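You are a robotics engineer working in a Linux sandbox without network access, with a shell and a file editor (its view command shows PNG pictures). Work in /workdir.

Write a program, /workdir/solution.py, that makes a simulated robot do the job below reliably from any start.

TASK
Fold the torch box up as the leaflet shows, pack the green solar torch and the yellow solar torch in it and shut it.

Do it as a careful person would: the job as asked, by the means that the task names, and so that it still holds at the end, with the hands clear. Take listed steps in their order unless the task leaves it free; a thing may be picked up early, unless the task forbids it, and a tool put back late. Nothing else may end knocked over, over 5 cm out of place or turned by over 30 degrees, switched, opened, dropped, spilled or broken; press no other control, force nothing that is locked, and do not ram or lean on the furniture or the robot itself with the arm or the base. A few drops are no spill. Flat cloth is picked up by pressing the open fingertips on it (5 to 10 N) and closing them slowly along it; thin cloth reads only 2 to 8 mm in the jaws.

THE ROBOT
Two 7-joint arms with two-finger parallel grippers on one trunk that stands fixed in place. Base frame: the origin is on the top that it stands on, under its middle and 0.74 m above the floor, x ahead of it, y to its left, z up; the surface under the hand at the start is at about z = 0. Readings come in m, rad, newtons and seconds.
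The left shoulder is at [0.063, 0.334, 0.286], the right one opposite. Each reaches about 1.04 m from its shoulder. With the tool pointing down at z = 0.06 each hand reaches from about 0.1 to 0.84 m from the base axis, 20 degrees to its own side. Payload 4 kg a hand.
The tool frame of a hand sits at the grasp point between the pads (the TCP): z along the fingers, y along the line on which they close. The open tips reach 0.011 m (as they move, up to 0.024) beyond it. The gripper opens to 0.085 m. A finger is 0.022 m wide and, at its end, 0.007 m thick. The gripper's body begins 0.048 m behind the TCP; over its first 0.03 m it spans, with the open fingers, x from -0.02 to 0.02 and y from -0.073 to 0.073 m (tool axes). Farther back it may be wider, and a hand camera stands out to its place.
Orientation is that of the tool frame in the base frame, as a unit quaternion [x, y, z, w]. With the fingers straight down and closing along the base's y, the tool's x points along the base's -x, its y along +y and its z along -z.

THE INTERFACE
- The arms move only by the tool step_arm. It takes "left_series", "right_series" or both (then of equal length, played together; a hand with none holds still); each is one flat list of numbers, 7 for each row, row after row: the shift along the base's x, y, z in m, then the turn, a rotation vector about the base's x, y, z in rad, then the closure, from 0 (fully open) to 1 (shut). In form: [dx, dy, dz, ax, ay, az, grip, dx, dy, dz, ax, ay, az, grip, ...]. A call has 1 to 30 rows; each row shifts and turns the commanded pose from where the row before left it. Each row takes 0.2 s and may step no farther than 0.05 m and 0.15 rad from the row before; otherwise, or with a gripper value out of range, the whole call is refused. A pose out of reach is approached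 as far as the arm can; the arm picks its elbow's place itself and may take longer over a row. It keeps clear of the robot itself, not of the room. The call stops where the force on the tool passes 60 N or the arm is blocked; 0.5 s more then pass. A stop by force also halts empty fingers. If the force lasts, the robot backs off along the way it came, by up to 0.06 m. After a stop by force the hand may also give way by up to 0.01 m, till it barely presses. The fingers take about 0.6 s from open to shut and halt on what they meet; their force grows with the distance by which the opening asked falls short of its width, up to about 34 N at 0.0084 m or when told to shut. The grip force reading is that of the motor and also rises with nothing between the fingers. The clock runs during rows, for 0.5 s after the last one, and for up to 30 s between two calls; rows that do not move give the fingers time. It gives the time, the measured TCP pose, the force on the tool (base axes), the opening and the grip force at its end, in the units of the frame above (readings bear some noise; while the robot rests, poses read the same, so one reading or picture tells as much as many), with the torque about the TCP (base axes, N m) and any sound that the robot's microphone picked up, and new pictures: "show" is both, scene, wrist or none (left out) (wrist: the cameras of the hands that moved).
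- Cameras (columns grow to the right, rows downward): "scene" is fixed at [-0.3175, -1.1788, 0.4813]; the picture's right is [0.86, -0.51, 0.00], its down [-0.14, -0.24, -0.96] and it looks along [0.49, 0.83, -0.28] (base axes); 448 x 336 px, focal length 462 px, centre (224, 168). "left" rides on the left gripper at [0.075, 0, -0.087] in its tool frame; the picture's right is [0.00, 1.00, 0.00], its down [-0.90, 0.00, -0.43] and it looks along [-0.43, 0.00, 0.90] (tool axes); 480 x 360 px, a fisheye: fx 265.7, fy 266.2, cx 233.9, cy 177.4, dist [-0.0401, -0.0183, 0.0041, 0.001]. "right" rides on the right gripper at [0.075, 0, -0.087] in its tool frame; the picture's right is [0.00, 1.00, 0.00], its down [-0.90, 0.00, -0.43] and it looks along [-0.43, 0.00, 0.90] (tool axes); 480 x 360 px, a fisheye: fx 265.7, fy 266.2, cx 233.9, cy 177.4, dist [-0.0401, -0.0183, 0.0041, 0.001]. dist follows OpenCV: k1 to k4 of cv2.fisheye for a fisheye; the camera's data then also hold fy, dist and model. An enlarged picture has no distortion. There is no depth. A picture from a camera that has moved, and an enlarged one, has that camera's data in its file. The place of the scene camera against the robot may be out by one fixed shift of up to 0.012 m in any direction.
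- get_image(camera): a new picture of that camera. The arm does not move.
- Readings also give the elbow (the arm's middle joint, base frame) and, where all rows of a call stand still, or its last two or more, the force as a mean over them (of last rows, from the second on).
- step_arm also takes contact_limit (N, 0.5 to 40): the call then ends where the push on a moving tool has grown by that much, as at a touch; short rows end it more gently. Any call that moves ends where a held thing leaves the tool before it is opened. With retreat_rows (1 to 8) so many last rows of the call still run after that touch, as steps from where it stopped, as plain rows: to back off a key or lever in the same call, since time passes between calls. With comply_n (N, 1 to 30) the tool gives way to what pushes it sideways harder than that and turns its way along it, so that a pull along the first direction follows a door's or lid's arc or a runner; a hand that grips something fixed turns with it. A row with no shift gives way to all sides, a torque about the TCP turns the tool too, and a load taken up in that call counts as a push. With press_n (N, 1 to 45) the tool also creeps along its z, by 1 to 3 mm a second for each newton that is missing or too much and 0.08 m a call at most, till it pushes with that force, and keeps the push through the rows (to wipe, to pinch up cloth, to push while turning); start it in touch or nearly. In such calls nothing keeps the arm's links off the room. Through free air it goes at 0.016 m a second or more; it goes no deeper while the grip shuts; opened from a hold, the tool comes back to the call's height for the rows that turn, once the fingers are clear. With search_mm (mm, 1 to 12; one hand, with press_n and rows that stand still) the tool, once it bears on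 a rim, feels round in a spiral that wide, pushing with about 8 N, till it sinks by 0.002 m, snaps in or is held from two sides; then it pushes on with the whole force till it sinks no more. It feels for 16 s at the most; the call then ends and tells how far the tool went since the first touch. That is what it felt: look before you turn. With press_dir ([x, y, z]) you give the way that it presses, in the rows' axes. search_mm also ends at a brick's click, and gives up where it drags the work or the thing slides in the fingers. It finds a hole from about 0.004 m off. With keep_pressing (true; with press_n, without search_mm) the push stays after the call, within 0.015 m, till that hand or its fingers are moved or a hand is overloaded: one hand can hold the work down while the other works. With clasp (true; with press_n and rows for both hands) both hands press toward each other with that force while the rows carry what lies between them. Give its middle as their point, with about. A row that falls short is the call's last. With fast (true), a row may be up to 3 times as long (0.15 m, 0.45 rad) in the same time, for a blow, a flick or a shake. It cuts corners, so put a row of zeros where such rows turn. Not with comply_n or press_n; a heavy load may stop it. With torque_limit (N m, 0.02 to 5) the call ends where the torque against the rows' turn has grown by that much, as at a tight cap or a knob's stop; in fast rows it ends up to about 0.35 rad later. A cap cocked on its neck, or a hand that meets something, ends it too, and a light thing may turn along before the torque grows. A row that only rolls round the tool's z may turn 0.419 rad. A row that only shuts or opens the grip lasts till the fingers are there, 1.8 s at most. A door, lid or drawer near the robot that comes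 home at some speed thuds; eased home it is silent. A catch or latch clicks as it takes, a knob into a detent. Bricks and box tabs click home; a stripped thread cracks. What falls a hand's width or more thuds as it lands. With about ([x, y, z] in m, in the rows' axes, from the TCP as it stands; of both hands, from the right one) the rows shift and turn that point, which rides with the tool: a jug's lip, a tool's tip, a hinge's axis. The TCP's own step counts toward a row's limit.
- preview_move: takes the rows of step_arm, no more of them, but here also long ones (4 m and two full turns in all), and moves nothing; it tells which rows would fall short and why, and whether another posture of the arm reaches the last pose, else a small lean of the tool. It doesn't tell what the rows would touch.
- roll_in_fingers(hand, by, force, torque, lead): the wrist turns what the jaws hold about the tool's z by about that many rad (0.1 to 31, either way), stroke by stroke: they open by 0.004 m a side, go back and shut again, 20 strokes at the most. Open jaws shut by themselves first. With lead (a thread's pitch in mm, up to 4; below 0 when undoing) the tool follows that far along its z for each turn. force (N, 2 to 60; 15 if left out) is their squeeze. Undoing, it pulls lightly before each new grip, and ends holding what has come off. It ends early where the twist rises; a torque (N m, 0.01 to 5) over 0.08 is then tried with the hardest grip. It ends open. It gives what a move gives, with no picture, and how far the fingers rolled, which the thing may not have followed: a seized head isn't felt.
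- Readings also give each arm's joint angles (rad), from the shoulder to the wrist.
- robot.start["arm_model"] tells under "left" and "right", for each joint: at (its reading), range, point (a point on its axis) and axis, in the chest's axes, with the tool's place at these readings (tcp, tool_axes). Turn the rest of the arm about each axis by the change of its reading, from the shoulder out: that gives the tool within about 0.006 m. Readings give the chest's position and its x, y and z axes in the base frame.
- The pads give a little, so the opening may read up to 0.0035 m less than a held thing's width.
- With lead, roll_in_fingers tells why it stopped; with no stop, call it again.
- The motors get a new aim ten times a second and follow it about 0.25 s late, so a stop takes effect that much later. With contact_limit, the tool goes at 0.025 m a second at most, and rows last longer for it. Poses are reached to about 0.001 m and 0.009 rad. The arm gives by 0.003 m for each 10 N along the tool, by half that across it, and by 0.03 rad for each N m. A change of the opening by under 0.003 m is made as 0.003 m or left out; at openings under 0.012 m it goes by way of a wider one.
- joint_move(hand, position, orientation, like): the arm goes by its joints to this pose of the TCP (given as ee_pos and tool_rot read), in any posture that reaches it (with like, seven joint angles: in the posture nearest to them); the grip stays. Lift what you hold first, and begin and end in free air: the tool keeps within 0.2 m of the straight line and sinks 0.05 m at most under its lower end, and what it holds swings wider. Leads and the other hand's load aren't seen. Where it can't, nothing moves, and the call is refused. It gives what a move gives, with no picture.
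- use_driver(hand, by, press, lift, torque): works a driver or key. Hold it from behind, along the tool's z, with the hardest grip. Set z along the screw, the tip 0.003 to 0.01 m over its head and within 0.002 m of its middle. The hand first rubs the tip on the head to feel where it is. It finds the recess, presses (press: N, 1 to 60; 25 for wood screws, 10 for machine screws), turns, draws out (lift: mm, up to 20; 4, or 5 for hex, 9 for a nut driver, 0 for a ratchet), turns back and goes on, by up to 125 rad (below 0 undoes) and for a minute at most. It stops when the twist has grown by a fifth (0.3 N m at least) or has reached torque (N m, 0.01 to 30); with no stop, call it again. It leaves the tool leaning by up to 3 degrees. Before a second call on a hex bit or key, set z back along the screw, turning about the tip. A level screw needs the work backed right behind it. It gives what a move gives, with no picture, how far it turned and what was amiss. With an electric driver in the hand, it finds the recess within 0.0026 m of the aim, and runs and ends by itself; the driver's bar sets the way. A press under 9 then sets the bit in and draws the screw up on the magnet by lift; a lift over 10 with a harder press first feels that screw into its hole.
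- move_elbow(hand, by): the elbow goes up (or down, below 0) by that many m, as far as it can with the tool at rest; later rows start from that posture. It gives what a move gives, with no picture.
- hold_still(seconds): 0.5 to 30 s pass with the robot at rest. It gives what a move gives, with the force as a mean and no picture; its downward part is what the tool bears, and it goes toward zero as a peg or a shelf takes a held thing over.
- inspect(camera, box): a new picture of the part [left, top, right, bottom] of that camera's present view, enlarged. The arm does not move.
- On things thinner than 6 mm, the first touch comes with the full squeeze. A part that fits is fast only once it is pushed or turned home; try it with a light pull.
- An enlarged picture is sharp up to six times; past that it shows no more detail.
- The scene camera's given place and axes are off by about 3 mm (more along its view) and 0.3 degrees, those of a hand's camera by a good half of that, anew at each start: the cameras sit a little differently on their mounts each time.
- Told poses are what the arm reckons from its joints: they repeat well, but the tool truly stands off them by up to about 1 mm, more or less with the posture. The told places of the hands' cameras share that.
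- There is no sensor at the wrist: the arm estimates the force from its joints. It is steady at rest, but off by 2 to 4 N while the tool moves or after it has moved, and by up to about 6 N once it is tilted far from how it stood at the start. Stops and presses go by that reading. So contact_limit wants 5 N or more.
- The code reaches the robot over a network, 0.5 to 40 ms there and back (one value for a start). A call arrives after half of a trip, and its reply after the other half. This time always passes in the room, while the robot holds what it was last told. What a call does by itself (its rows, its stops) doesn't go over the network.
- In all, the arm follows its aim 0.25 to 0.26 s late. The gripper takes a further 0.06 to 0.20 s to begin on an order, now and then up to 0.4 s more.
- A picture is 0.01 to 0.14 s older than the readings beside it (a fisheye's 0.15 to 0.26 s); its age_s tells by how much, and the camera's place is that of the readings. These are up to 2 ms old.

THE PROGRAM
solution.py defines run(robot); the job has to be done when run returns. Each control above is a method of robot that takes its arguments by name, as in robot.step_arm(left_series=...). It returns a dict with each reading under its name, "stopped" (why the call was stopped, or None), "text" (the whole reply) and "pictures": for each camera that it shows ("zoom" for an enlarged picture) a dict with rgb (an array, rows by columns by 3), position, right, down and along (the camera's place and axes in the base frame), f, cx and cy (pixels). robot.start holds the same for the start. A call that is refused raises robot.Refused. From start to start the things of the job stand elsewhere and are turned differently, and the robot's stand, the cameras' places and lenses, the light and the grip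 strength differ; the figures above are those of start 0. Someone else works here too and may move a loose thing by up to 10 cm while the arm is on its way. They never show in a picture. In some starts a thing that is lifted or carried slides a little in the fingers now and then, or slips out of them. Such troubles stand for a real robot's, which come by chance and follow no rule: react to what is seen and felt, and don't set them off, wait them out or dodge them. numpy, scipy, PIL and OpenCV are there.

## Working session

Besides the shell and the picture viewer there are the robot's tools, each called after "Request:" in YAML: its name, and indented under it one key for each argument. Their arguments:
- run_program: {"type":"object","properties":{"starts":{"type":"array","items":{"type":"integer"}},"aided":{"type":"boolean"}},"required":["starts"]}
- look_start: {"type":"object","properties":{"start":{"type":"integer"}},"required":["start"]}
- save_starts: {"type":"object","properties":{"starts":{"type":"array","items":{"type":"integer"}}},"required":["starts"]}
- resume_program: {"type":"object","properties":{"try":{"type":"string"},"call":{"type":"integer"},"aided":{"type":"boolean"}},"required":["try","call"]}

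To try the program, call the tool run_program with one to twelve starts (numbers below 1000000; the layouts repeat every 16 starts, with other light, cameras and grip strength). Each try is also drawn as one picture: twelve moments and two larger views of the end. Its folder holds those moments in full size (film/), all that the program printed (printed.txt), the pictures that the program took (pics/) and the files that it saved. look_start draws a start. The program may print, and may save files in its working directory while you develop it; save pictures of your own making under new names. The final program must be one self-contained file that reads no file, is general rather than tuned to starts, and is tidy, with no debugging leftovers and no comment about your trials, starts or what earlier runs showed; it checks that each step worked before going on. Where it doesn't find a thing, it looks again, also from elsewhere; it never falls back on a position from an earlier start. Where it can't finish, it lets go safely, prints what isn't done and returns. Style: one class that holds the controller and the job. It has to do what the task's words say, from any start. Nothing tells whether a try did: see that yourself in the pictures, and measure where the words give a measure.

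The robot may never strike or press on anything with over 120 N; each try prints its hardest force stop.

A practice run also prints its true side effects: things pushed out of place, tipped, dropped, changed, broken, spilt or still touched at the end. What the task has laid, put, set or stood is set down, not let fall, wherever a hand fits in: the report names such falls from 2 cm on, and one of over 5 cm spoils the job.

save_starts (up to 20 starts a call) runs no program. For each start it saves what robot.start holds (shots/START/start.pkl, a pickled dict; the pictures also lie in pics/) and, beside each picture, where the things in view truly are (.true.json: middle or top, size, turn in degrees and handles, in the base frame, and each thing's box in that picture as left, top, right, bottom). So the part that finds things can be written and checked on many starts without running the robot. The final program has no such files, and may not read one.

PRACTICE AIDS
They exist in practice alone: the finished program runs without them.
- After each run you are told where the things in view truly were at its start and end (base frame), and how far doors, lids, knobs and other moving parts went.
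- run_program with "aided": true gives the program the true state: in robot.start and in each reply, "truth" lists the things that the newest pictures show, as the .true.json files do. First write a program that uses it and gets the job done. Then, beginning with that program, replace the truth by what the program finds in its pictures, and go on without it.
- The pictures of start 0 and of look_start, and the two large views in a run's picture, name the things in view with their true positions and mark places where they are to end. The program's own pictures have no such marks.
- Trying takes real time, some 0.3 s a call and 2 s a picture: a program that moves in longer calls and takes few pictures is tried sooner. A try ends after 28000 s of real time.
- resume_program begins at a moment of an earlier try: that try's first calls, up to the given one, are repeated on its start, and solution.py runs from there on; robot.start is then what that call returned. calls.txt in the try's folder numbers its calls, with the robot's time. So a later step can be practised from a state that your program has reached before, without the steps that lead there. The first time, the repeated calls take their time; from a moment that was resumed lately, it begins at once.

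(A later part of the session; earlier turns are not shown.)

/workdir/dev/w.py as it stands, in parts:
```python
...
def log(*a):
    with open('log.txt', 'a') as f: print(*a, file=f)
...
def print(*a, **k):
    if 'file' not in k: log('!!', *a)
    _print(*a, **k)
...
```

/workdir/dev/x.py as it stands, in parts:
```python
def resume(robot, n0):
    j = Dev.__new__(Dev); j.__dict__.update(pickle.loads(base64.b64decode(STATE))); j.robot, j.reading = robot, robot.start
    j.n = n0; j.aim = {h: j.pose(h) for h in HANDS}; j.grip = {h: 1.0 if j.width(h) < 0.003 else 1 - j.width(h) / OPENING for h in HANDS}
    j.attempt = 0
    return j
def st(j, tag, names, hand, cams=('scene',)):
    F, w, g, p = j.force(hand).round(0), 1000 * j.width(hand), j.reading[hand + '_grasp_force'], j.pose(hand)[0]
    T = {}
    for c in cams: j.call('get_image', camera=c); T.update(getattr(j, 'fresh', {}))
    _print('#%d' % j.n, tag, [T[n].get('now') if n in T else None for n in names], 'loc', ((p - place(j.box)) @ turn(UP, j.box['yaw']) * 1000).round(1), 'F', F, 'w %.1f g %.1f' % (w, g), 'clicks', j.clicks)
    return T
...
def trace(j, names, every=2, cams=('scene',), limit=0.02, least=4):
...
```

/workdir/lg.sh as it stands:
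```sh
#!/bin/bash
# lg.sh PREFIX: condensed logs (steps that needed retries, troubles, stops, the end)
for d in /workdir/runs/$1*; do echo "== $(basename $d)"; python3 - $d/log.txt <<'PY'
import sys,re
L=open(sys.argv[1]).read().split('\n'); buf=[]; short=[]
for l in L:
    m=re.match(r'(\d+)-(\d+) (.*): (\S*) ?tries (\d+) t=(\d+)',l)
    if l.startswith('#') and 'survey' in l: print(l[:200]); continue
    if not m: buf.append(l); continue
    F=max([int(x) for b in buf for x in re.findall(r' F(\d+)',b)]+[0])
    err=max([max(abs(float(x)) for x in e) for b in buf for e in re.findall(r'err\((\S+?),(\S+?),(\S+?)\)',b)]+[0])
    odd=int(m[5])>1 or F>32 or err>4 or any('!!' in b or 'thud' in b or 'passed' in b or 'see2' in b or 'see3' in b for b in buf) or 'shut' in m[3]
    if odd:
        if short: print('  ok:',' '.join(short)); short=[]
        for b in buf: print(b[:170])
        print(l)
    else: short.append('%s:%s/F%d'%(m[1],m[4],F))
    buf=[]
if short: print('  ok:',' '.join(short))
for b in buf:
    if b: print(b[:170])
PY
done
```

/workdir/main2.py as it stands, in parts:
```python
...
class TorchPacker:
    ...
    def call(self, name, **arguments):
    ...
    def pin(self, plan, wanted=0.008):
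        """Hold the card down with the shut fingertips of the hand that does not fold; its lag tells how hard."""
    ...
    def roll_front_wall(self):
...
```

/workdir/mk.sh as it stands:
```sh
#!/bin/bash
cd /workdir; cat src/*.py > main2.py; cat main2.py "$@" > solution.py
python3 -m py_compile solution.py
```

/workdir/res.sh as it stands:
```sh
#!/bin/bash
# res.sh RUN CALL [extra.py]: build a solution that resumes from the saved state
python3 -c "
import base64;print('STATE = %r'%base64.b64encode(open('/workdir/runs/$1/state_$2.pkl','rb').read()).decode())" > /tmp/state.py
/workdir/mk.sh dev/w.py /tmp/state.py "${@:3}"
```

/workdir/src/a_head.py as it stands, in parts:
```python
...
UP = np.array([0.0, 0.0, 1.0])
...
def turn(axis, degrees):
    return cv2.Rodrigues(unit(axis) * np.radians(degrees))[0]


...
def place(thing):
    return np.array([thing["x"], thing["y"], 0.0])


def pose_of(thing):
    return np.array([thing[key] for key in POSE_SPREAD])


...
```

Request:
run_program:
  starts: [168,174,165,171,173]
  aided: true

```text
start 168: the program ran to its end; ended at 1472 s after 666 calls; force stops 0; side effects: none; picture: runs/084_start168/film.png
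truly, at the start (base frame, m): torch box middle [0.0, 0.175, 0.001], turned 172.0 degrees; green solar torch middle [0.046, -0.219, 0.024], turned 100.0 degrees; torch box inside top [0.0, 0.174, 0.002], turned 172.0 degrees; yellow solar torch middle [0.043, 0.488, 0.024], turned 50.0 degrees; torch box left back ear middle [0.12, 0.048, 0.001], turned to 0.0 degrees (shut 90.0, open 0.0); torch box left side middle [0.135, 0.156, 0.001], turned to 0.0 degrees (shut 90.0, open 0.0); torch box left lid wing middle [0.092, -0.071, 0.001], turned to 0.0 degrees (shut 90.0, open 0.0)
truly, at the end (base frame, m): torch box middle [0.165, 0.063, 0.001], turned 24.0 degrees; green solar torch middle [0.161, 0.58, 0.024], turned 180.0 degrees; torch box inside top [0.165, 0.064, 0.002], turned 24.0 degrees; yellow solar torch middle [0.007, 0.6, 0.024], turned -90.0 degrees; torch box right lid wing middle [0.186, 0.325, 0.001], turned to 0.3 degrees (shut 90.0, open 0.0); solar lid middle [-0.033, -0.65, 0.005], turned 90.0 degrees; torch box lid flap middle [0.029, 0.368, 0.001], turned to 0.1 degrees (shut 90.0, open 0.0)
truly, parts that move: torch box left back ear turns from 90 (shut) to 0 (open) degrees: 0 at the start, -63.9 to 144.5 on the way, 78.6 at the end; torch box left side turns from 90 (shut) to 0 (open) degrees: 0 at the start, 0 to 159.3 on the way, 91 at the end; torch box left lid wing turns from 90 (shut) to 0 (open) degrees: 0 at the start, 0 to 0.5 on the way, 0.3 at the end; torch box left front ear turns from 90 (shut) to 0 (open) degrees: -0 at the start, -64 to 148.6 on the way, 88.7 at the end; torch box inner wall turns from 90 (shut) to 0 (open) degrees: -0 at the start, -0 to 125.8 on the way, 60.3 at the end; torch box wall top turns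 from 90 (shut) to 0 (open) degrees: -0 at the start, -0.3 to 60.4 on the way, 34.2 at the end; torch box front wall turns from 90 (shut) to 0 (open) degrees: -0 at the start, -0.2 to 90.4 on the way, 49.3 at the end; torch box back wall turns from 90 (shut) to 0 (open) degrees: -0 at the start, -1.4 to 0.9 on the way, 0.2 at the end
Not done: the robot could not roll the front wall into its slots, and the steps after that are left.

start 174: the program ran to its end; ended at 1533 s after 685 calls; force stops 0; side effects: none; picture: runs/084_start174/film.png
truly, at the start (base frame, m): torch box middle [0.096, -0.156, 0.001], turned 0.0 degrees; green solar torch middle [0.235, 0.359, 0.024], turned -76.0 degrees; torch box inside top [0.096, -0.155, 0.002], turned 0.0 degrees; yellow solar torch middle [0.267, -0.432, 0.024], turned -123.0 degrees; box leaflet middle [0.475, -0.033, 0.133], turned -98.0 degrees; torch box right back ear middle [0.233, -0.048, 0.001], turned to 0.0 degrees (shut 90.0, open 0.0); torch box right side middle [0.233, -0.157, 0.001], turned to -0.0 degrees (shut 90.0, open 0.0); torch box right lid wing middle [0.223, 0.074, 0.001], turned to 0.0 degrees (shut 90.0, open 0.0); torch box right front ear middle [0.232, -0.266, 0.001], turned to -0.0 degrees (shut 90.0, open 0.0); torch box back wall middle [0.097, -0.041, 0.001], turned to -0.0 degrees (shut 90.0, open 0.0)
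truly, at the end (base frame, m): torch box middle [0.231, -0.148, 0.001], turned 0.0 degrees; green solar torch middle [0.237, -0.167, 0.026], turned -90.0 degrees; torch box inside top [0.231, -0.146, 0.002], turned 0.0 degrees; yellow solar torch middle [0.228, -0.106, 0.026], turned 91.0 degrees; mirror cone middle [0.313, 0.7, 0.009], turned -90.0 degrees; solar lid middle [0.183, 0.7, 0.005], turned -90.0 degrees; lantern globe middle [0.313, 0.82, 0.03], turned -90.0 degrees; lantern foot middle [0.263, 0.96, 0.02], turned -90.0 degrees; torch box wall top middle [0.231, -0.228, 0.067], turned to 87.1 degrees (shut 90.0, open 0.0); torch box front wall middle [0.231, -0.23, 0.034], turned to 89.6 degrees (shut 90.0, open 0.0); torch box inner wall middle [0.231, -0.225, 0.035], turned to 92.2 degrees (shut 90.0, open 0.0); torch box lid flap middle [0.231, -0.221, 0.037], turned to 87.7 degrees (shut 90.0, open 0.0)
truly, parts that move: torch box right back ear turns from 90 (shut) to 0 (open) degrees: 0 at the start, -53.1 to 149.7 on the way, 89.5 at the end; torch box right side turns from 90 (shut) to 0 (open) degrees: -0 at the start, -0 to 156.4 on the way, 89.9 at the end; torch box right lid wing turns from 90 (shut) to 0 (open) degrees: 0 at the start, 0 to 156.8 on the way, 90.2 at the end; torch box right front ear turns from 90 (shut) to 0 (open) degrees: -0 at the start, -53.1 to 150.2 on the way, 89.6 at the end; torch box back wall turns from 90 (shut) to 0 (open) degrees: -0 at the start, -0.8 to 90.4 on the way, 88.2 at the end; torch box inner wall turns from 90 (shut) to 0 (open) degrees: -0 at the start, -0.9 to 106 on the way, 92.2 at the end; torch box wall top turns from 90 (shut) to 0 (open) degrees: -0 at the start, -1.2 to 102.4 on the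 way, 87.1 at the end; torch box lid flap turns from 90 (shut) to 0 (open) degrees: -0 at the start, -0 to 98.4 on the way, 87.7 at the end
The box is folded, packed and shut.

start 165: the program ran to its end; ended at 1320 s after 588 calls; force stops 0; side effects: none; picture: runs/084_start165/film.png
truly, at the start (base frame, m): torch box middle [0.208, -0.145, 0.001], turned 168.0 degrees; green solar torch middle [0.121, -0.576, 0.024], turned 119.0 degrees; torch box inside top [0.208, -0.147, 0.002], turned 168.0 degrees; yellow solar torch middle [0.183, 0.189, 0.024], turned 119.0 degrees; torch box left front ear middle [0.364, -0.068, 0.001], turned to -0.0 degrees (shut 90.0, open 0.0); torch box inner wall middle [0.248, 0.036, 0.001], turned to -0.0 degrees (shut 90.0, open 0.0); torch box wall top middle [0.24, 0.002, 0.001], turned to -0.0 degrees (shut 90.0, open 0.0); torch box front wall middle [0.233, -0.033, 0.001], turned to -0.0 degrees (shut 90.0, open 0.0); torch box left side middle [0.341, -0.175, 0.001], turned to -0.0 degrees (shut 90.0, open 0.0); solar lid middle [0.117, -0.9, 0.005], turned 90.0 degrees; mirror cone middle [-0.013, -0.9, 0.009], turned 90.0 degrees; lantern globe middle [-0.013, -1.02, 0.03], turned 90.0 degrees; torch box right front ear middle [0.098, -0.01, 0.001], turned to -0.0 degrees (shut 90.0, open 0.0); torch box left back ear middle [0.318, -0.281, 0.001], turned to 0.0 degrees (shut 90.0, open 0.0); torch box back wall middle [0.183, -0.258, 0.001], turned to -0.0 degrees (shut 90.0, open 0.0); torch box right side middle [0.074, -0.116, 0.001], turned to -0.0 degrees (shut 90.0, open 0.0)
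truly, at the end (base frame, m): solar lid middle [0.117, -0.9, 0.005], turned 90.0 degrees; torch box wall top middle [0.244, 0.229, 0.067], turned to 85.6 degrees (shut 90.0, open 0.0); torch box front wall middle [0.244, 0.231, 0.034], turned to 89.6 degrees (shut 90.0, open 0.0); torch box inner wall middle [0.244, 0.226, 0.035], turned to 93.7 degrees (shut 90.0, open 0.0); torch box lid flap middle [0.244, 0.223, 0.037], turned to 89.6 degrees (shut 90.0, open 0.0)
truly, parts that move: torch box left front ear turns from 90 (shut) to 0 (open) degrees: -0 at the start, -60.9 to 150.1 on the way, 89.6 at the end; torch box inner wall turns from 90 (shut) to 0 (open) degrees: -0 at the start, -0.1 to 105.7 on the way, 93.7 at the end; torch box wall top turns from 90 (shut) to 0 (open) degrees: -0 at the start, -0 to 99.7 on the way, 85.6 at the end; torch box front wall turns from 90 (shut) to 0 (open) degrees: -0 at the start, -0 to 90.4 on the way, 89.6 at the end; torch box left side turns from 90 (shut) to 0 (open) degrees: -0 at the start, -0 to 158.4 on the way, 89.3 at the end; torch box right front ear turns from 90 (shut) to 0 (open) degrees: -0 at the start, -60.9 to 150.4 on the way, 89.6 at the end; torch box left back ear turns from 90 (shut) to 0 (open) degrees: 0 at the start, -60.8 to 147.8 on the way, 89.6 at the end; torch box back wall turns from 90 (shut) to 0 (open) degrees: -0 at the start, -0.7 to 90.4 on the way, 89.8 at the end
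The box is folded, packed and shut.

start 171: the program ran to its end; ended at 1378 s after 621 calls; force stops 0; side effects: none; picture: runs/084_start171/film.png
truly, at the start (base frame, m): torch box middle [0.215, -0.152, 0.001], turned 159.0 degrees; green solar torch middle [0.229, -0.552, 0.024], turned 100.0 degrees; torch box inside top [0.215, -0.153, 0.002], turned 159.0 degrees; yellow solar torch middle [0.178, 0.194, 0.024], turned 112.0 degrees; torch box left front ear middle [0.382, -0.1, 0.001], turned to -0.0 degrees (shut 90.0, open 0.0); torch box left side middle [0.343, -0.201, 0.001], turned to 0.0 degrees (shut 90.0, open 0.0); torch box wall top middle [0.27, -0.011, 0.001], turned to -0.0 degrees (shut 90.0, open 0.0); torch box inner wall middle [0.283, 0.021, 0.001], turned to -0.0 degrees (shut 90.0, open 0.0); torch box front wall middle [0.257, -0.044, 0.001], turned to -0.0 degrees (shut 90.0, open 0.0); torch box left lid wing middle [0.249, -0.413, 0.001], turned to 0.0 degrees (shut 90.0, open 0.0); torch box left back ear middle [0.303, -0.303, 0.001], turned to 0.0 degrees (shut 90.0, open 0.0)
truly, at the end (base frame, m): solar lid middle [0.167, -0.95, 0.005], turned 90.0 degrees; torch box wall top middle [0.245, 0.23, 0.067], turned to 84.5 degrees (shut 90.0, open 0.0); torch box inner wall middle [0.245, 0.227, 0.035], turned to 94.9 degrees (shut 90.0, open 0.0)
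truly, parts that move: torch box left front ear turns from 90 (shut) to 0 (open) degrees: -0 at the start, -59.6 to 149.8 on the way, 89.6 at the end; torch box left side turns from 90 (shut) to 0 (open) degrees: 0 at the start, 0 to 158.1 on the way, 89.3 at the end; torch box wall top turns from 90 (shut) to 0 (open) degrees: -0 at the start, -1 to 102.5 on the way, 84.5 at the end; torch box inner wall turns from 90 (shut) to 0 (open) degrees: -0 at the start, -0.6 to 105.9 on the way, 94.9 at the end; torch box front wall turns from 90 (shut) to 0 (open) degrees: -0 at the start, -0 to 90.4 on the way, 89.6 at the end; torch box left lid wing turns from 90 (shut) to 0 (open) degrees: 0 at the start, 0 to 159.3 on the way, 90 at the end; torch box left back ear turns from 90 (shut) to 0 (open) degrees: 0 at the start, -59.6 to 147.4 on the way, 89.6 at the end; torch box lid flap turns from 90 (shut) to 0 (open) degrees: -0 at the start, -0 to 97.6 on the way, 89.6 at the end
The box is folded, packed and shut.

start 173: the program ran to its end; ended at 1285 s after 579 calls; force stops 0; side effects: none; picture: runs/084_start173/film.png
truly, at the start (base frame, m): torch box middle [0.256, -0.193, 0.001], turned 161.0 degrees; green solar torch middle [0.195, -0.542, 0.024], turned 100.0 degrees; torch box inside top [0.255, -0.194, 0.002], turned 161.0 degrees; yellow solar torch middle [0.175, 0.198, 0.024], turned 79.0 degrees; torch box inner wall middle [0.316, -0.018, 0.001], turned to -0.0 degrees (shut 90.0, open 0.0); torch box wall top middle [0.305, -0.051, 0.001], turned to -0.0 degrees (shut 90.0, open 0.0); torch box front wall middle [0.293, -0.084, 0.001], turned to -0.0 degrees (shut 90.0, open 0.0); torch box left front ear middle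 [0.42, -0.134, 0.001], turned to -0.0 degrees (shut 90.0, open 0.0); torch box left side middle [0.385, -0.238, 0.001], turned to -0.0 degrees (shut 90.0, open 0.0); torch box right front ear middle [0.163, -0.045, 0.001], turned to -0.0 degrees (shut 90.0, open 0.0); torch box lid flap middle [0.147, -0.509, 0.001], turned to -0.0 degrees (shut 90.0, open 0.0); torch box right side middle [0.127, -0.148, 0.001], turned to -0.0 degrees (shut 90.0, open 0.0); torch box left lid wing middle [0.299, -0.452, 0.001], turned to 0.0 degrees (shut 90.0, open 0.0); torch box lid middle [0.182, -0.407, 0.001], turned to 0.0 degrees (shut 90.0, open 0.0); torch box left back ear middle [0.349, -0.341, 0.001], turned to 0.0 degrees (shut 90.0, open 0.0); torch box back wall middle [0.218, -0.302, 0.001], turned to -0.0 degrees (shut 90.0, open 0.0)
truly, at the end (base frame, m): solar lid middle [0.167, -0.95, 0.005], turned 90.0 degrees; torch box lid flap middle [0.245, 0.223, 0.037], turned to 89.7 degrees (shut 90.0, open 0.0)
truly, parts that move: torch box inner wall turns from 90 (shut) to 0 (open) degrees: -0 at the start, -1.5 to 106.4 on the way, 98.7 at the end; torch box wall top turns from 90 (shut) to 0 (open) degrees: -0 at the start, -0 to 99.9 on the way, 80.7 at the end; torch box front wall turns from 90 (shut) to 0 (open) degrees: -0 at the start, -0 to 90.4 on the way, 89.6 at the end; torch box left front ear turns from 90 (shut) to 0 (open) degrees: -0 at the start, -60.4 to 150.6 on the way, 89.6 at the end; torch box left side turns from 90 (shut) to 0 (open) degrees: -0 at the start, -0 to 158.3 on the way, 89.3 at the end; torch box right front ear turns from 90 (shut) to 0 (open) degrees: -0 at the start, -59.3 to 149.9 on the way, 89.8 at the end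; torch box lid flap turns from 90 (shut) to 0 (open) degrees: -0 at the start, -0 to 98 on the way, 89.7 at the end; torch box right side turns from 90 (shut) to 0 (open) degrees: -0 at the start, -0 to 158 on the way, 89.3 at the end
The box is folded, packed and shut.
```

```bash
cd /workdir; cut -c1-190 runs/084_start168/log.txt; ./lg.sh 084 | grep -v survey | sed -n '/084_start171/,$p;/084_start165/,/084_start168/p'
```

```text
#43 survey (-0.001,0.174,172.2) err(-0.6,-0.7,0.2) tilt 0 table [-0.132  0.098  0.   ] torches [array([   0.044,   -0.221, -169.5  ]), array([  0.042,   0.49 , 141.   ])] leaflet [-0.243  0.
  #58 grasp left w=44.9 [ 0.059 -0.218  0.033] local err [ 0.2 -1.7  3.6]
  #80 see1 (-0.000,0.175,172.1) err(-0.0,-0.3,0.1) tilt 0 ag 0.969 st 0.000 F5
  #80 push left [ -0.001   0.174 172.153] -> [  0.067   0.135 173.518]
   [82] twisted left [0.578, -0.384, -1.337] -> [0.698, -0.145, -1.436] [-0.107  0.174  0.185]
   [84] twisted left [0.452, -0.717, -1.66] -> [-0.091, -0.307, -2.56] [-0.189  0.2    0.12 ]
   [86] twisted left [-0.141, -0.382, -2.608] -> [-0.363, -0.351, -2.887] [-0.189  0.2    0.092]
   [93] twisted left [0.147, 0.288, -2.04] -> [0.024, 0.239, -2.096] [0.026 0.101 0.292]
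   [94] twisted left [0.024, 0.239, -2.096] -> [-0.304, 0.168, -2.311] [0.026 0.101 0.292]
  #96 see1 (0.066,0.151,170.8) err(-0.6,-0.4,-0.2) tilt 0 ag 0.976 st 0.000 F10
  !! pushed [  0.066   0.151 170.785]
   [99] twisted left [0.712, 0.621, -1.998] -> [0.223, 0.236, -2.007] [0.058 0.1   0.291]
   [101] twisted left [1.009, 0.379, -1.649] -> [1.084, 0.108, -1.302] [-0.002  0.101  0.29 ]
   [121] pry 0.3/-0.1 1.3 2.8 3.3
  #146 see1 (0.067,0.151,170.9) err(0.4,0.2,-0.1) tilt 0 ls=94/94 lfe=-30/-34 lbe=-35/-34 ag 0.985 st 0.000 F21
43-146 raise the left side: r29 tries 1 t=321
  #161 see1 (0.180,-0.029,84.0) err(-0.6,1.1,0.0) tilt 0 ag 0.983 st 0.000 F2
   [182] pry -0.7/0.0 0.2 1.8 3.2 3.4
  #193 see1 (0.182,-0.030,83.8) err(0.7,-0.1,-0.2) tilt 0 rs=92/93 rfe=-30/-32 rbe=-30/-32 ag 0.978 st 0.000 F18
146-193 raise the right side: l30 tries 1 t=420
  #214 see1 (0.178,0.001,95.8) err(-0.6,0.5,-0.2) tilt 0 rbe=-32/-32 ls=92/93 ag 0.964 st 0.000 F3
  #231 see1 (0.192,-0.009,87.7) err(-1.3,-1.3,-0.3) tilt 0 ls=89/89 lbe=87/79 ag 0.964 st 0.000 F3
193-231 fold the left back ear in: l19 tries 1 t=516
  #247 see1 (0.166,0.028,-0.0) err(0.6,0.4,-0.0) tilt 0 rs=89/91 ag 0.976 st 0.000 F4
  #262 see1 (0.178,0.019,5.9) err(0.5,0.7,-0.1) tilt 0 rbe=87/83 ag 0.981 st 0.000 F4
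231-262 fold the right back ear in: l30 tries 1 t=604
  #278 see1 (0.180,0.061,47.6) err(-1.0,-0.4,-0.4) tilt 0 rs=87/88 ag 0.971 st 0.000 F3
  #305 see1 (0.170,0.059,52.2) err(0.0,0.1,0.2) tilt 0 ls=91/91 lfe=87/84 ag 0.988 st 0.000 F4
262-305 fold the left front ear in: r25 tries 1 t=705
  #323 grasp left w=41.7 [0.058 0.474 0.029] local err [-6.3  0.7  0. ]
  #340 see1 (0.169,0.058,52.0) err(-1.1,-0.7,-0.0) tilt 0 rfe=-32/-32 ag 0.974 st 0.000 F5
  #360 see1 (0.167,0.061,0.3) err(0.6,1.0,0.3) tilt 0 ag 0.993 st 0.000 F3
  #377 see1 (0.196,0.084,-13.7) err(1.7,0.6,0.3) tilt 0 rs=91/91 rfe=87/74 ag 0.996 st 0.000 F2
305-377 fold the right front ear in: r30 tries 1 t=854
  #401 see1 (0.165,0.060,24.0) err(0.8,-0.0,0.0) tilt 0 ag 0.980 st 0.000 F5
   [420] pry 0.0/-0.3 1.4 2.9 -0.1
  #449 see1 (0.165,0.062,24.1) err(0.2,1.6,0.1) tilt 0 fw=42/51 wt=55/34 iw=55/70 rs=88/88 rfe=87/87 ls=89/88 lfe=87/88 ag 0.992 st 0.000 F40
   [474] stop: stopped in row 21 (right hand): the held thing left the tool; the commanded pose is now the measured one
   [492] twisted right [1.384, -0.483, 1.96] -> [1.777, -0.295, 2.597] [ 0.304 -0.621  0.22 ]
   [493] twisted right [1.777, -0.295, 2.597] -> [1.777, -0.295, 2.595] [ 0.304 -0.621  0.22 ]
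   [494] untwist right [1.777, -0.295, 2.595] -> [-0.73, 0.262, 0.185] [ 0.304 -0.621  0.22 ]
  #497 see1 (0.166,0.060,24.1) err(0.6,0.3,0.1) tilt 0 fw=55/51 wt=30/None iw=30/74 ag 0.977 st 0.000 F39
   [521] stop: stopped in row 3 (right hand): the held thing left the tool; the commanded pose is now the measured one
  #530 see1 (0.165,0.061,24.1) err(-0.3,1.5,0.1) tilt 0 fw=43/51 wt=55/None iw=55/74 rs=89/91 rfe=87/89 ls=91/91 ag 0.988 st 0.000 F25
   [554] stop: stopped in row 21 (right hand): the held thing left the tool; the commanded pose is now the measured one
  #573 see1 (0.164,0.062,24.2) err(0.3,1.1,0.2) tilt 0 ag 0.990 st 0.000 F41
   [591] stop: stopped in row 21 (left hand): the held thing left the tool; the commanded pose is now the measured one
  #620 see1 (0.165,0.062,23.9) err(0.1,0.2,-0.1) tilt 0 fw=54/51 wt=30/None iw=30/75 ag 0.975 st 0.000 F37
   [644] stop: stopped in row 4 (right hand): the held thing left the tool; the commanded pose is now the measured one
  #659 see1 (0.165,0.065,24.1) err(0.3,1.8,0.1) tilt 0 fw=42/49 wt=45/None iw=45/60 ag 0.992 st 0.000 F29
377-659 roll the front wall into its slots: r18 tries 6 t=1457
!! Not done: the robot could not roll the front wall into its slots, and the steps after that are left.
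== 084_start165
  ok: 43:r30/F18 112:l18/F21 148:r30/F3 187:l30/F4 214:l30/F4 277:r17/F2 302:l17/F19 344:r22/F13 370:r30/F12 399:l29/F17 459:r20/F16 495:l22/F4 522:/F4
  #585 see1 (0.244,0.150,-180.0) err(0.2,0.8,0.0) tilt 0 bw=90/90 lid=92/91 flap=88/90 rbe=87/90 lbe=87/90 ag 0.982 st 0.000 F3
550-585 shut the lid: l23 tries 1 t=1308
!! The box is folded, packed and shut.
== 084_start168
== 084_start171
  ok: 43:r30/F17 86:l17/F28 120:r30/F2 158:l30/F3 183:l30/F3 242:r23/F4
   [288] pry 0.7/-1.8 2.2 3.7 -0.2
  #314 see1 (0.277,-0.048,-176.2) err(1.5,-1.0,-0.2) tilt 0 lfe=87/88 ag 0.982 st 0.000 F21
   [343] pry 2.8/-1.6 2.6 4.1 -0.1
   [352] heard: click, click
  #363 see1 (0.277,-0.046,-175.9) err(0.5,1.0,0.1) tilt 0 fw=90/90 wt=90/87 iw=90/92 rfe=87/90 lfe=87/90 ag 0.983 st 0.000 F16
267-363 roll the front wall into its slots: l18 tries 2 t=784
  ok: 363:r30/F11 388:r30/F9 422:l27/F24 485:r16/F16 522:l22/F4 548:/F3
   [608] twisted right [-1.199, 0.607, -1.686] -> [-1.126, 0.169, -1.222] [ 0.282 -0.236  0.174]
  #615 see1 (0.246,0.150,179.5) err(0.9,0.5,-0.5) tilt 0 bw=90/90 lid=92/90 flap=88/90 rbe=87/90 lbe=87/90 ag 0.982 st 0.000 F4
577-615 shut the lid: l23 tries 1 t=1363
!! The box is folded, packed and shut.
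== 084_start173
  ok: 43:r30/F16 105:l30/F27 140:r30/F4 229:l30/F3 256:l30/F4 271:r25/F3 298:l20/F23 344:r30/F14 369:r30/F17 396:l27/F19 455:r19/F20 490:l21/F3 515:/F3
  #574 see1 (0.245,0.147,-179.7) err(-0.1,-0.9,0.3) tilt 0 bw=90/90 lid=88/90 flap=88/90 rbe=87/90 lbe=87/90 ag 0.981 st 0.000 F4
540-574 shut the lid: l23 tries 1 t=1273
!! The box is folded, packed and shut.
== 084_start174
  ok: 43:l27/F27 113:r24/F24 198:l30/F3 225:r28/F2 267:r30/F3 282:l21/F3
  #337 see1 (0.255,0.089,0.2) err(-1.5,0.1,0.2) tilt 0 ag 0.977 st 0.000 F2
   [357] pry 2.2/-1.5 2.4 2.7 4.2 0.8
  #382 see1 (0.256,0.091,0.2) err(0.2,1.5,0.2) tilt 0 ag 0.979 st 0.000 F17
   [407] pry 2.6/-1.2 2.8 4.3 0.5
   [417] heard: click, click
  #427 see1 (0.256,0.090,0.2) err(0.5,0.6,0.2) tilt 0 fw=90/90 wt=90/87 iw=90/92 rfe=87/90 ag 0.978 st 0.000 F25
322-427 roll the front wall into its slots: r23 tries 2 t=971
  ok: 427:l30/F13 455:l30/F13 486:r25/F22 553:l19/F14 601:r23/F3 626:/F4
  #679 see1 (0.232,-0.146,0.2) err(0.8,2.1,0.2) tilt 0 bw=90/88 lid=88/92 flap=88/88 rbe=87/90 ls=92/None lbe=87/90 ag 0.995 st 0.000 F3
653-679 shut the lid: r24 tries 1 t=1519
!! The box is folded, packed and shut.
```

```bash
cd /workdir; cat > /tmp/e.py <<'EOF'
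def run(robot):
    j = resume(robot, 401)
    j.box.update(x=0.165,y=0.060,yaw=24.0)
    for t,p in zip(j.torches,()): pass
    names = ['front wall','wall top','inner wall','right front ear','left front ear','right side','left side']
    st(j,'start',names,'right',('scene','left','right'))
    trace(j, names, every=2, cams=('scene','right'), limit=0.013, least=8)
    pr=j.prepare
    def prepare(*a,**k):
        p=pr(*a,**k); print(p.hand,p.room,pose_of(j.box),'pin',((p.pin[0]-place(j.box))@turn(UP,j.box['yaw'])), (p.pin[1].T@turn(UP,j.box['yaw'])).round(2).tolist(), 'last', (p.stroke[2][-1][1].T@turn(UP,j.box['yaw'])).round(2).tolist()); return p
    j.prepare=prepare
    j.lock_tabs=lambda h: 1/0
    try: j.roll_front_wall()
    except (Trouble,ZeroDivisionError) as t: print(t)
    j.call('get_image', camera='scene'); j.call('get_image', camera='left')
EOF
./res.sh 084_start168 377 dev/x.py /tmp/e.py
```

```text
(no output)
```

Request:
resume_program:
  try: "084_start168"
  call: 401
  aided: true

```text
start 168: the program ran to its end; ended at 981 s after 45 calls; force stops 0; side effects: twin box is still touched; twin box front is still touched; twin box inner is still touched; picture: runs/085_start168/film.png
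truly, at the start (base frame, m): torch box middle [0.0, 0.175, 0.001], turned 172.0 degrees; green solar torch middle [0.046, -0.219, 0.024], turned 100.0 degrees; torch box inside top [0.0, 0.174, 0.002], turned 172.0 degrees; yellow solar torch middle [0.043, 0.488, 0.024], turned 50.0 degrees; torch box left back ear middle [0.12, 0.048, 0.001], turned to 0.0 degrees (shut 90.0, open 0.0); torch box left side middle [0.135, 0.156, 0.001], turned to 0.0 degrees (shut 90.0, open 0.0); torch box left lid wing middle [0.092, -0.071, 0.001], turned to 0.0 degrees (shut 90.0, open 0.0)
truly, at the end (base frame, m): torch box middle [0.165, 0.06, 0.001], turned 24.0 degrees; green solar torch middle [0.161, 0.58, 0.024], turned 180.0 degrees; torch box inside top [0.164, 0.061, 0.002], turned 24.0 degrees; yellow solar torch middle [0.007, 0.6, 0.024], turned -90.0 degrees; torch box front wall middle [0.198, -0.015, 0.034], turned to 89.5 degrees (shut 90.0, open 0.0); torch box inner wall middle [0.186, 0.012, 0.057], turned to 101.8 degrees (shut 90.0, open 0.0); torch box wall top middle [0.198, -0.015, 0.069], turned to 16.3 degrees (shut 90.0, open 0.0); torch box right front ear middle [0.268, 0.019, 0.037], turned to 89.5 degrees (shut 90.0, open 0.0); torch box right back ear middle [0.202, 0.168, 0.037], turned to 82.8 degrees (shut 90.0, open 0.0); torch box back wall middle [0.118, 0.165, 0.001], turned to 0.0 degrees (shut 90.0, open 0.0); torch box right side middle [0.263, 0.103, 0.034], turned to 83.8 degrees (shut 90.0, open 0.0); torch box left back ear middle [0.061, 0.107, 0.035], turned to 78.7 degrees (shut 90.0, open 0.0); torch box left side middle [0.069, 0.018, 0.034], turned to 87.6 degrees (shut 90.0, open 0.0); torch box lid middle [0.073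, 0.267, 0.001], turned to -0.1 degrees (shut 90.0, open 0.0); torch box right lid wing middle [0.186, 0.322, 0.001], turned to 0.4 degrees (shut 90.0, open 0.0); torch box left lid wing middle [-0.044, 0.22, 0.001], turned to 0.4 degrees (shut 90.0, open 0.0)
truly, parts that move: torch box left back ear turns from 90 (shut) to 0 (open) degrees: 0 at the start, -63.9 to 144.5 on the way, 78.7 at the end; torch box left side turns from 90 (shut) to 0 (open) degrees: 0 at the start, 0 to 159.3 on the way, 87.6 at the end; torch box left lid wing turns from 90 (shut) to 0 (open) degrees: 0 at the start, 0 to 0.5 on the way, 0.4 at the end; torch box left front ear turns from 90 (shut) to 0 (open) degrees: -0 at the start, -64 to 148.6 on the way, 89.6 at the end; torch box inner wall turns from 90 (shut) to 0 (open) degrees: -0 at the start, -0 to 102.2 on the way, 101.8 at the end; torch box wall top turns from 90 (shut) to 0 (open) degrees: -0 at the start, -0.2 to 16.3 on the way, 16.3 at the end; torch box front wall turns from 90 (shut) to 0 (open) degrees: -0 at the start, -0.2 to 90.4 on the way, 89.5 at the end; torch box back wall turns from 90 (shut) to 0 (open) degrees: -0 at the start, -1.4 to 0.4 on the way, 0 at the end
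#404 start [0.2, 0.5, 0.0, 74.4, 84.3, 91.0, 90.7] loc [-149.5 -677.3  219.8] F [ 1.  1. -1.] w 0.0 g 29.1 clicks 0
right 0.018274802908213185 [ 0.165  0.06  24.   ] pin [0.02  0.055 0.027] [[-0.0, 1.0, -0.0], [0.91, 0.0, 0.42], [0.42, 0.0, -0.91]] last [[1.0, 0.0, 0.0], [0.0, -1.0, 0.0], [0.0, 0.0, -1.0]]
#424 k1 [2.3, 4.6, 4.4, 74.4, 84.3, 90.9, 90.7] loc [  21.1 -225.9   36.3] F [ 2. -4. -0.] w 0.0 g 26.1 clicks 0
#427 k3 [9.3, 11.0, 10.6, 74.6, 84.3, 89.1, 90.7] loc [  20.9 -217.7   65.8] F [ 1. -3. -0.] w 0.0 g 25.8 clicks 0
#430 k5 [21.0, 12.1, 11.5, 75.5, 84.6, 86.3, 89.8] loc [  20.8 -204.5   92. ] F [ 0. -2.  0.] w 0.0 g 26.1 clicks 0
#433 k7 [34.3, 12.2, 11.6, 77.3, 85.3, 83.4, 89.0] loc [  21.2 -185.4  115.5] F [ 0. -2.  0.] w 0.0 g 26.4 clicks 0
#436 k9 [42.5, 10.8, 10.2, 78.7, 85.8, 81.9, 88.5] loc [  21.  -173.6  125.8] F [ 1. -1.  1.] w 0.0 g 26.0 clicks 0
division by zero
```

```bash
cd /workdir; python3 - <<'EOF'
import glob,re
rows=[]; pry=[]
for f in sorted(glob.glob('runs/0[6-8]*/log.txt')):
    L=open(f).read().split('\n'); yaws=[]; buf=[]
    for l in L:
        m=re.search(r'(see\d|survey) \((\S+?),(\S+?),(\S+?)\)',l)
        if m: yaws.append((float(m[2]),float(m[4]),l))
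        buf.append(l)
        m=re.match(r'(\d+)-(\d+) (.*): (\S*) ?tries (\d+)',l)
        if m:
            if 'ear in' in m[3] and len(yaws)>1:
                d=abs((yaws[-1][1]-yaws[-2][1]+180)%360-180); e=re.findall(r'[lr][fb]e=87/(\d+)',yaws[-1][2])
                rows.append((round(d,1),e[-1] if e else None,f[5:18],m[3][9:-7]))
            n=sum('pry' in b for b in buf)
            if n: pry.append((m[3].split()[-1] if 'roll' not in m[3] else 'front',n))
            buf=[]
rows.sort(); import collections
print(len(rows),[r[:2] for r in rows[::6]]); print(rows[-14:])
print(sorted(collections.Counter(pry).items()))
EOF
```

```text
Traceback (most recent call last):
  File "<stdin>", line 17, in <module>
TypeError: '<' not supported between instances of 'NoneType' and 'str'
```

```bash
cd /workdir && ls && wc -l src/*.py && cat mk.sh res.sh lg.sh
```

```text
__pycache__
a.png
b.png
dev
dump.py
gripview.py
lg.sh
m_scene.png
main.py
main2.py
mk.sh
mont.py
montage.py
ortho.py
pics
res.sh
runs
shots
solution.py
src
start0
topdown.py
tv.py
  396 src/a_head.py
  248 src/b_motion.py
  172 src/c_look.py
  257 src/d_plan.py
  546 src/e_steps.py
 1619 total
#!/bin/bash
cd /workdir; cat src/*.py > main2.py; cat main2.py "$@" > solution.py
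python3 -m py_compile solution.py
#!/bin/bash
# res.sh RUN CALL [extra.py]: build a solution that resumes from the saved state
python3 -c "
import base64;print('STATE = %r'%base64.b64encode(open('/workdir/runs/$1/state_$2.pkl','rb').read()).decode())" > /tmp/state.py
/workdir/mk.sh dev/w.py /tmp/state.py "${@:3}"
#!/bin/bash
# lg.sh PREFIX: condensed logs (steps that needed retries, troubles, stops, the end)
for d in /workdir/runs/$1*; do echo "== $(basename $d)"; python3 - $d/log.txt <<'PY'
import sys,re
L=open(sys.argv[1]).read().split('\n'); buf=[]; short=[]
for l in L:
    m=re.match(r'(\d+)-(\d+) (.*): (\S*) ?tries (\d+) t=(\d+)',l)
    if l.startswith('#') and 'survey' in l: print(l[:200]); continue
    if not m: buf.append(l); continue
    F=max([int(x) for b in buf for x in re.findall(r' F(\d+)',b)]+[0])
    err=max([max(abs(float(x)) for x in e) for b in buf for e in re.findall(r'err\((\S+?),(\S+?),(\S+?)\)',b)]+[0])
    odd=int(m[5])>1 or F>32 or err>4 or any('!!' in b or 'thud' in b or 'passed' in b or 'see2' in b or 'see3' in b for b in buf) or 'shut' in m[3]
    if odd:
        if short: print('  ok:',' '.join(short)); short=[]
        for b in buf: print(b[:170])
        print(l)
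    else: short.append('%s:%s/F%d'%(m[1],m[4],F))
    buf=[]
if short: print('  ok:',' '.join(short))
for b in buf:
    if b: print(b[:170])
PY
done
```

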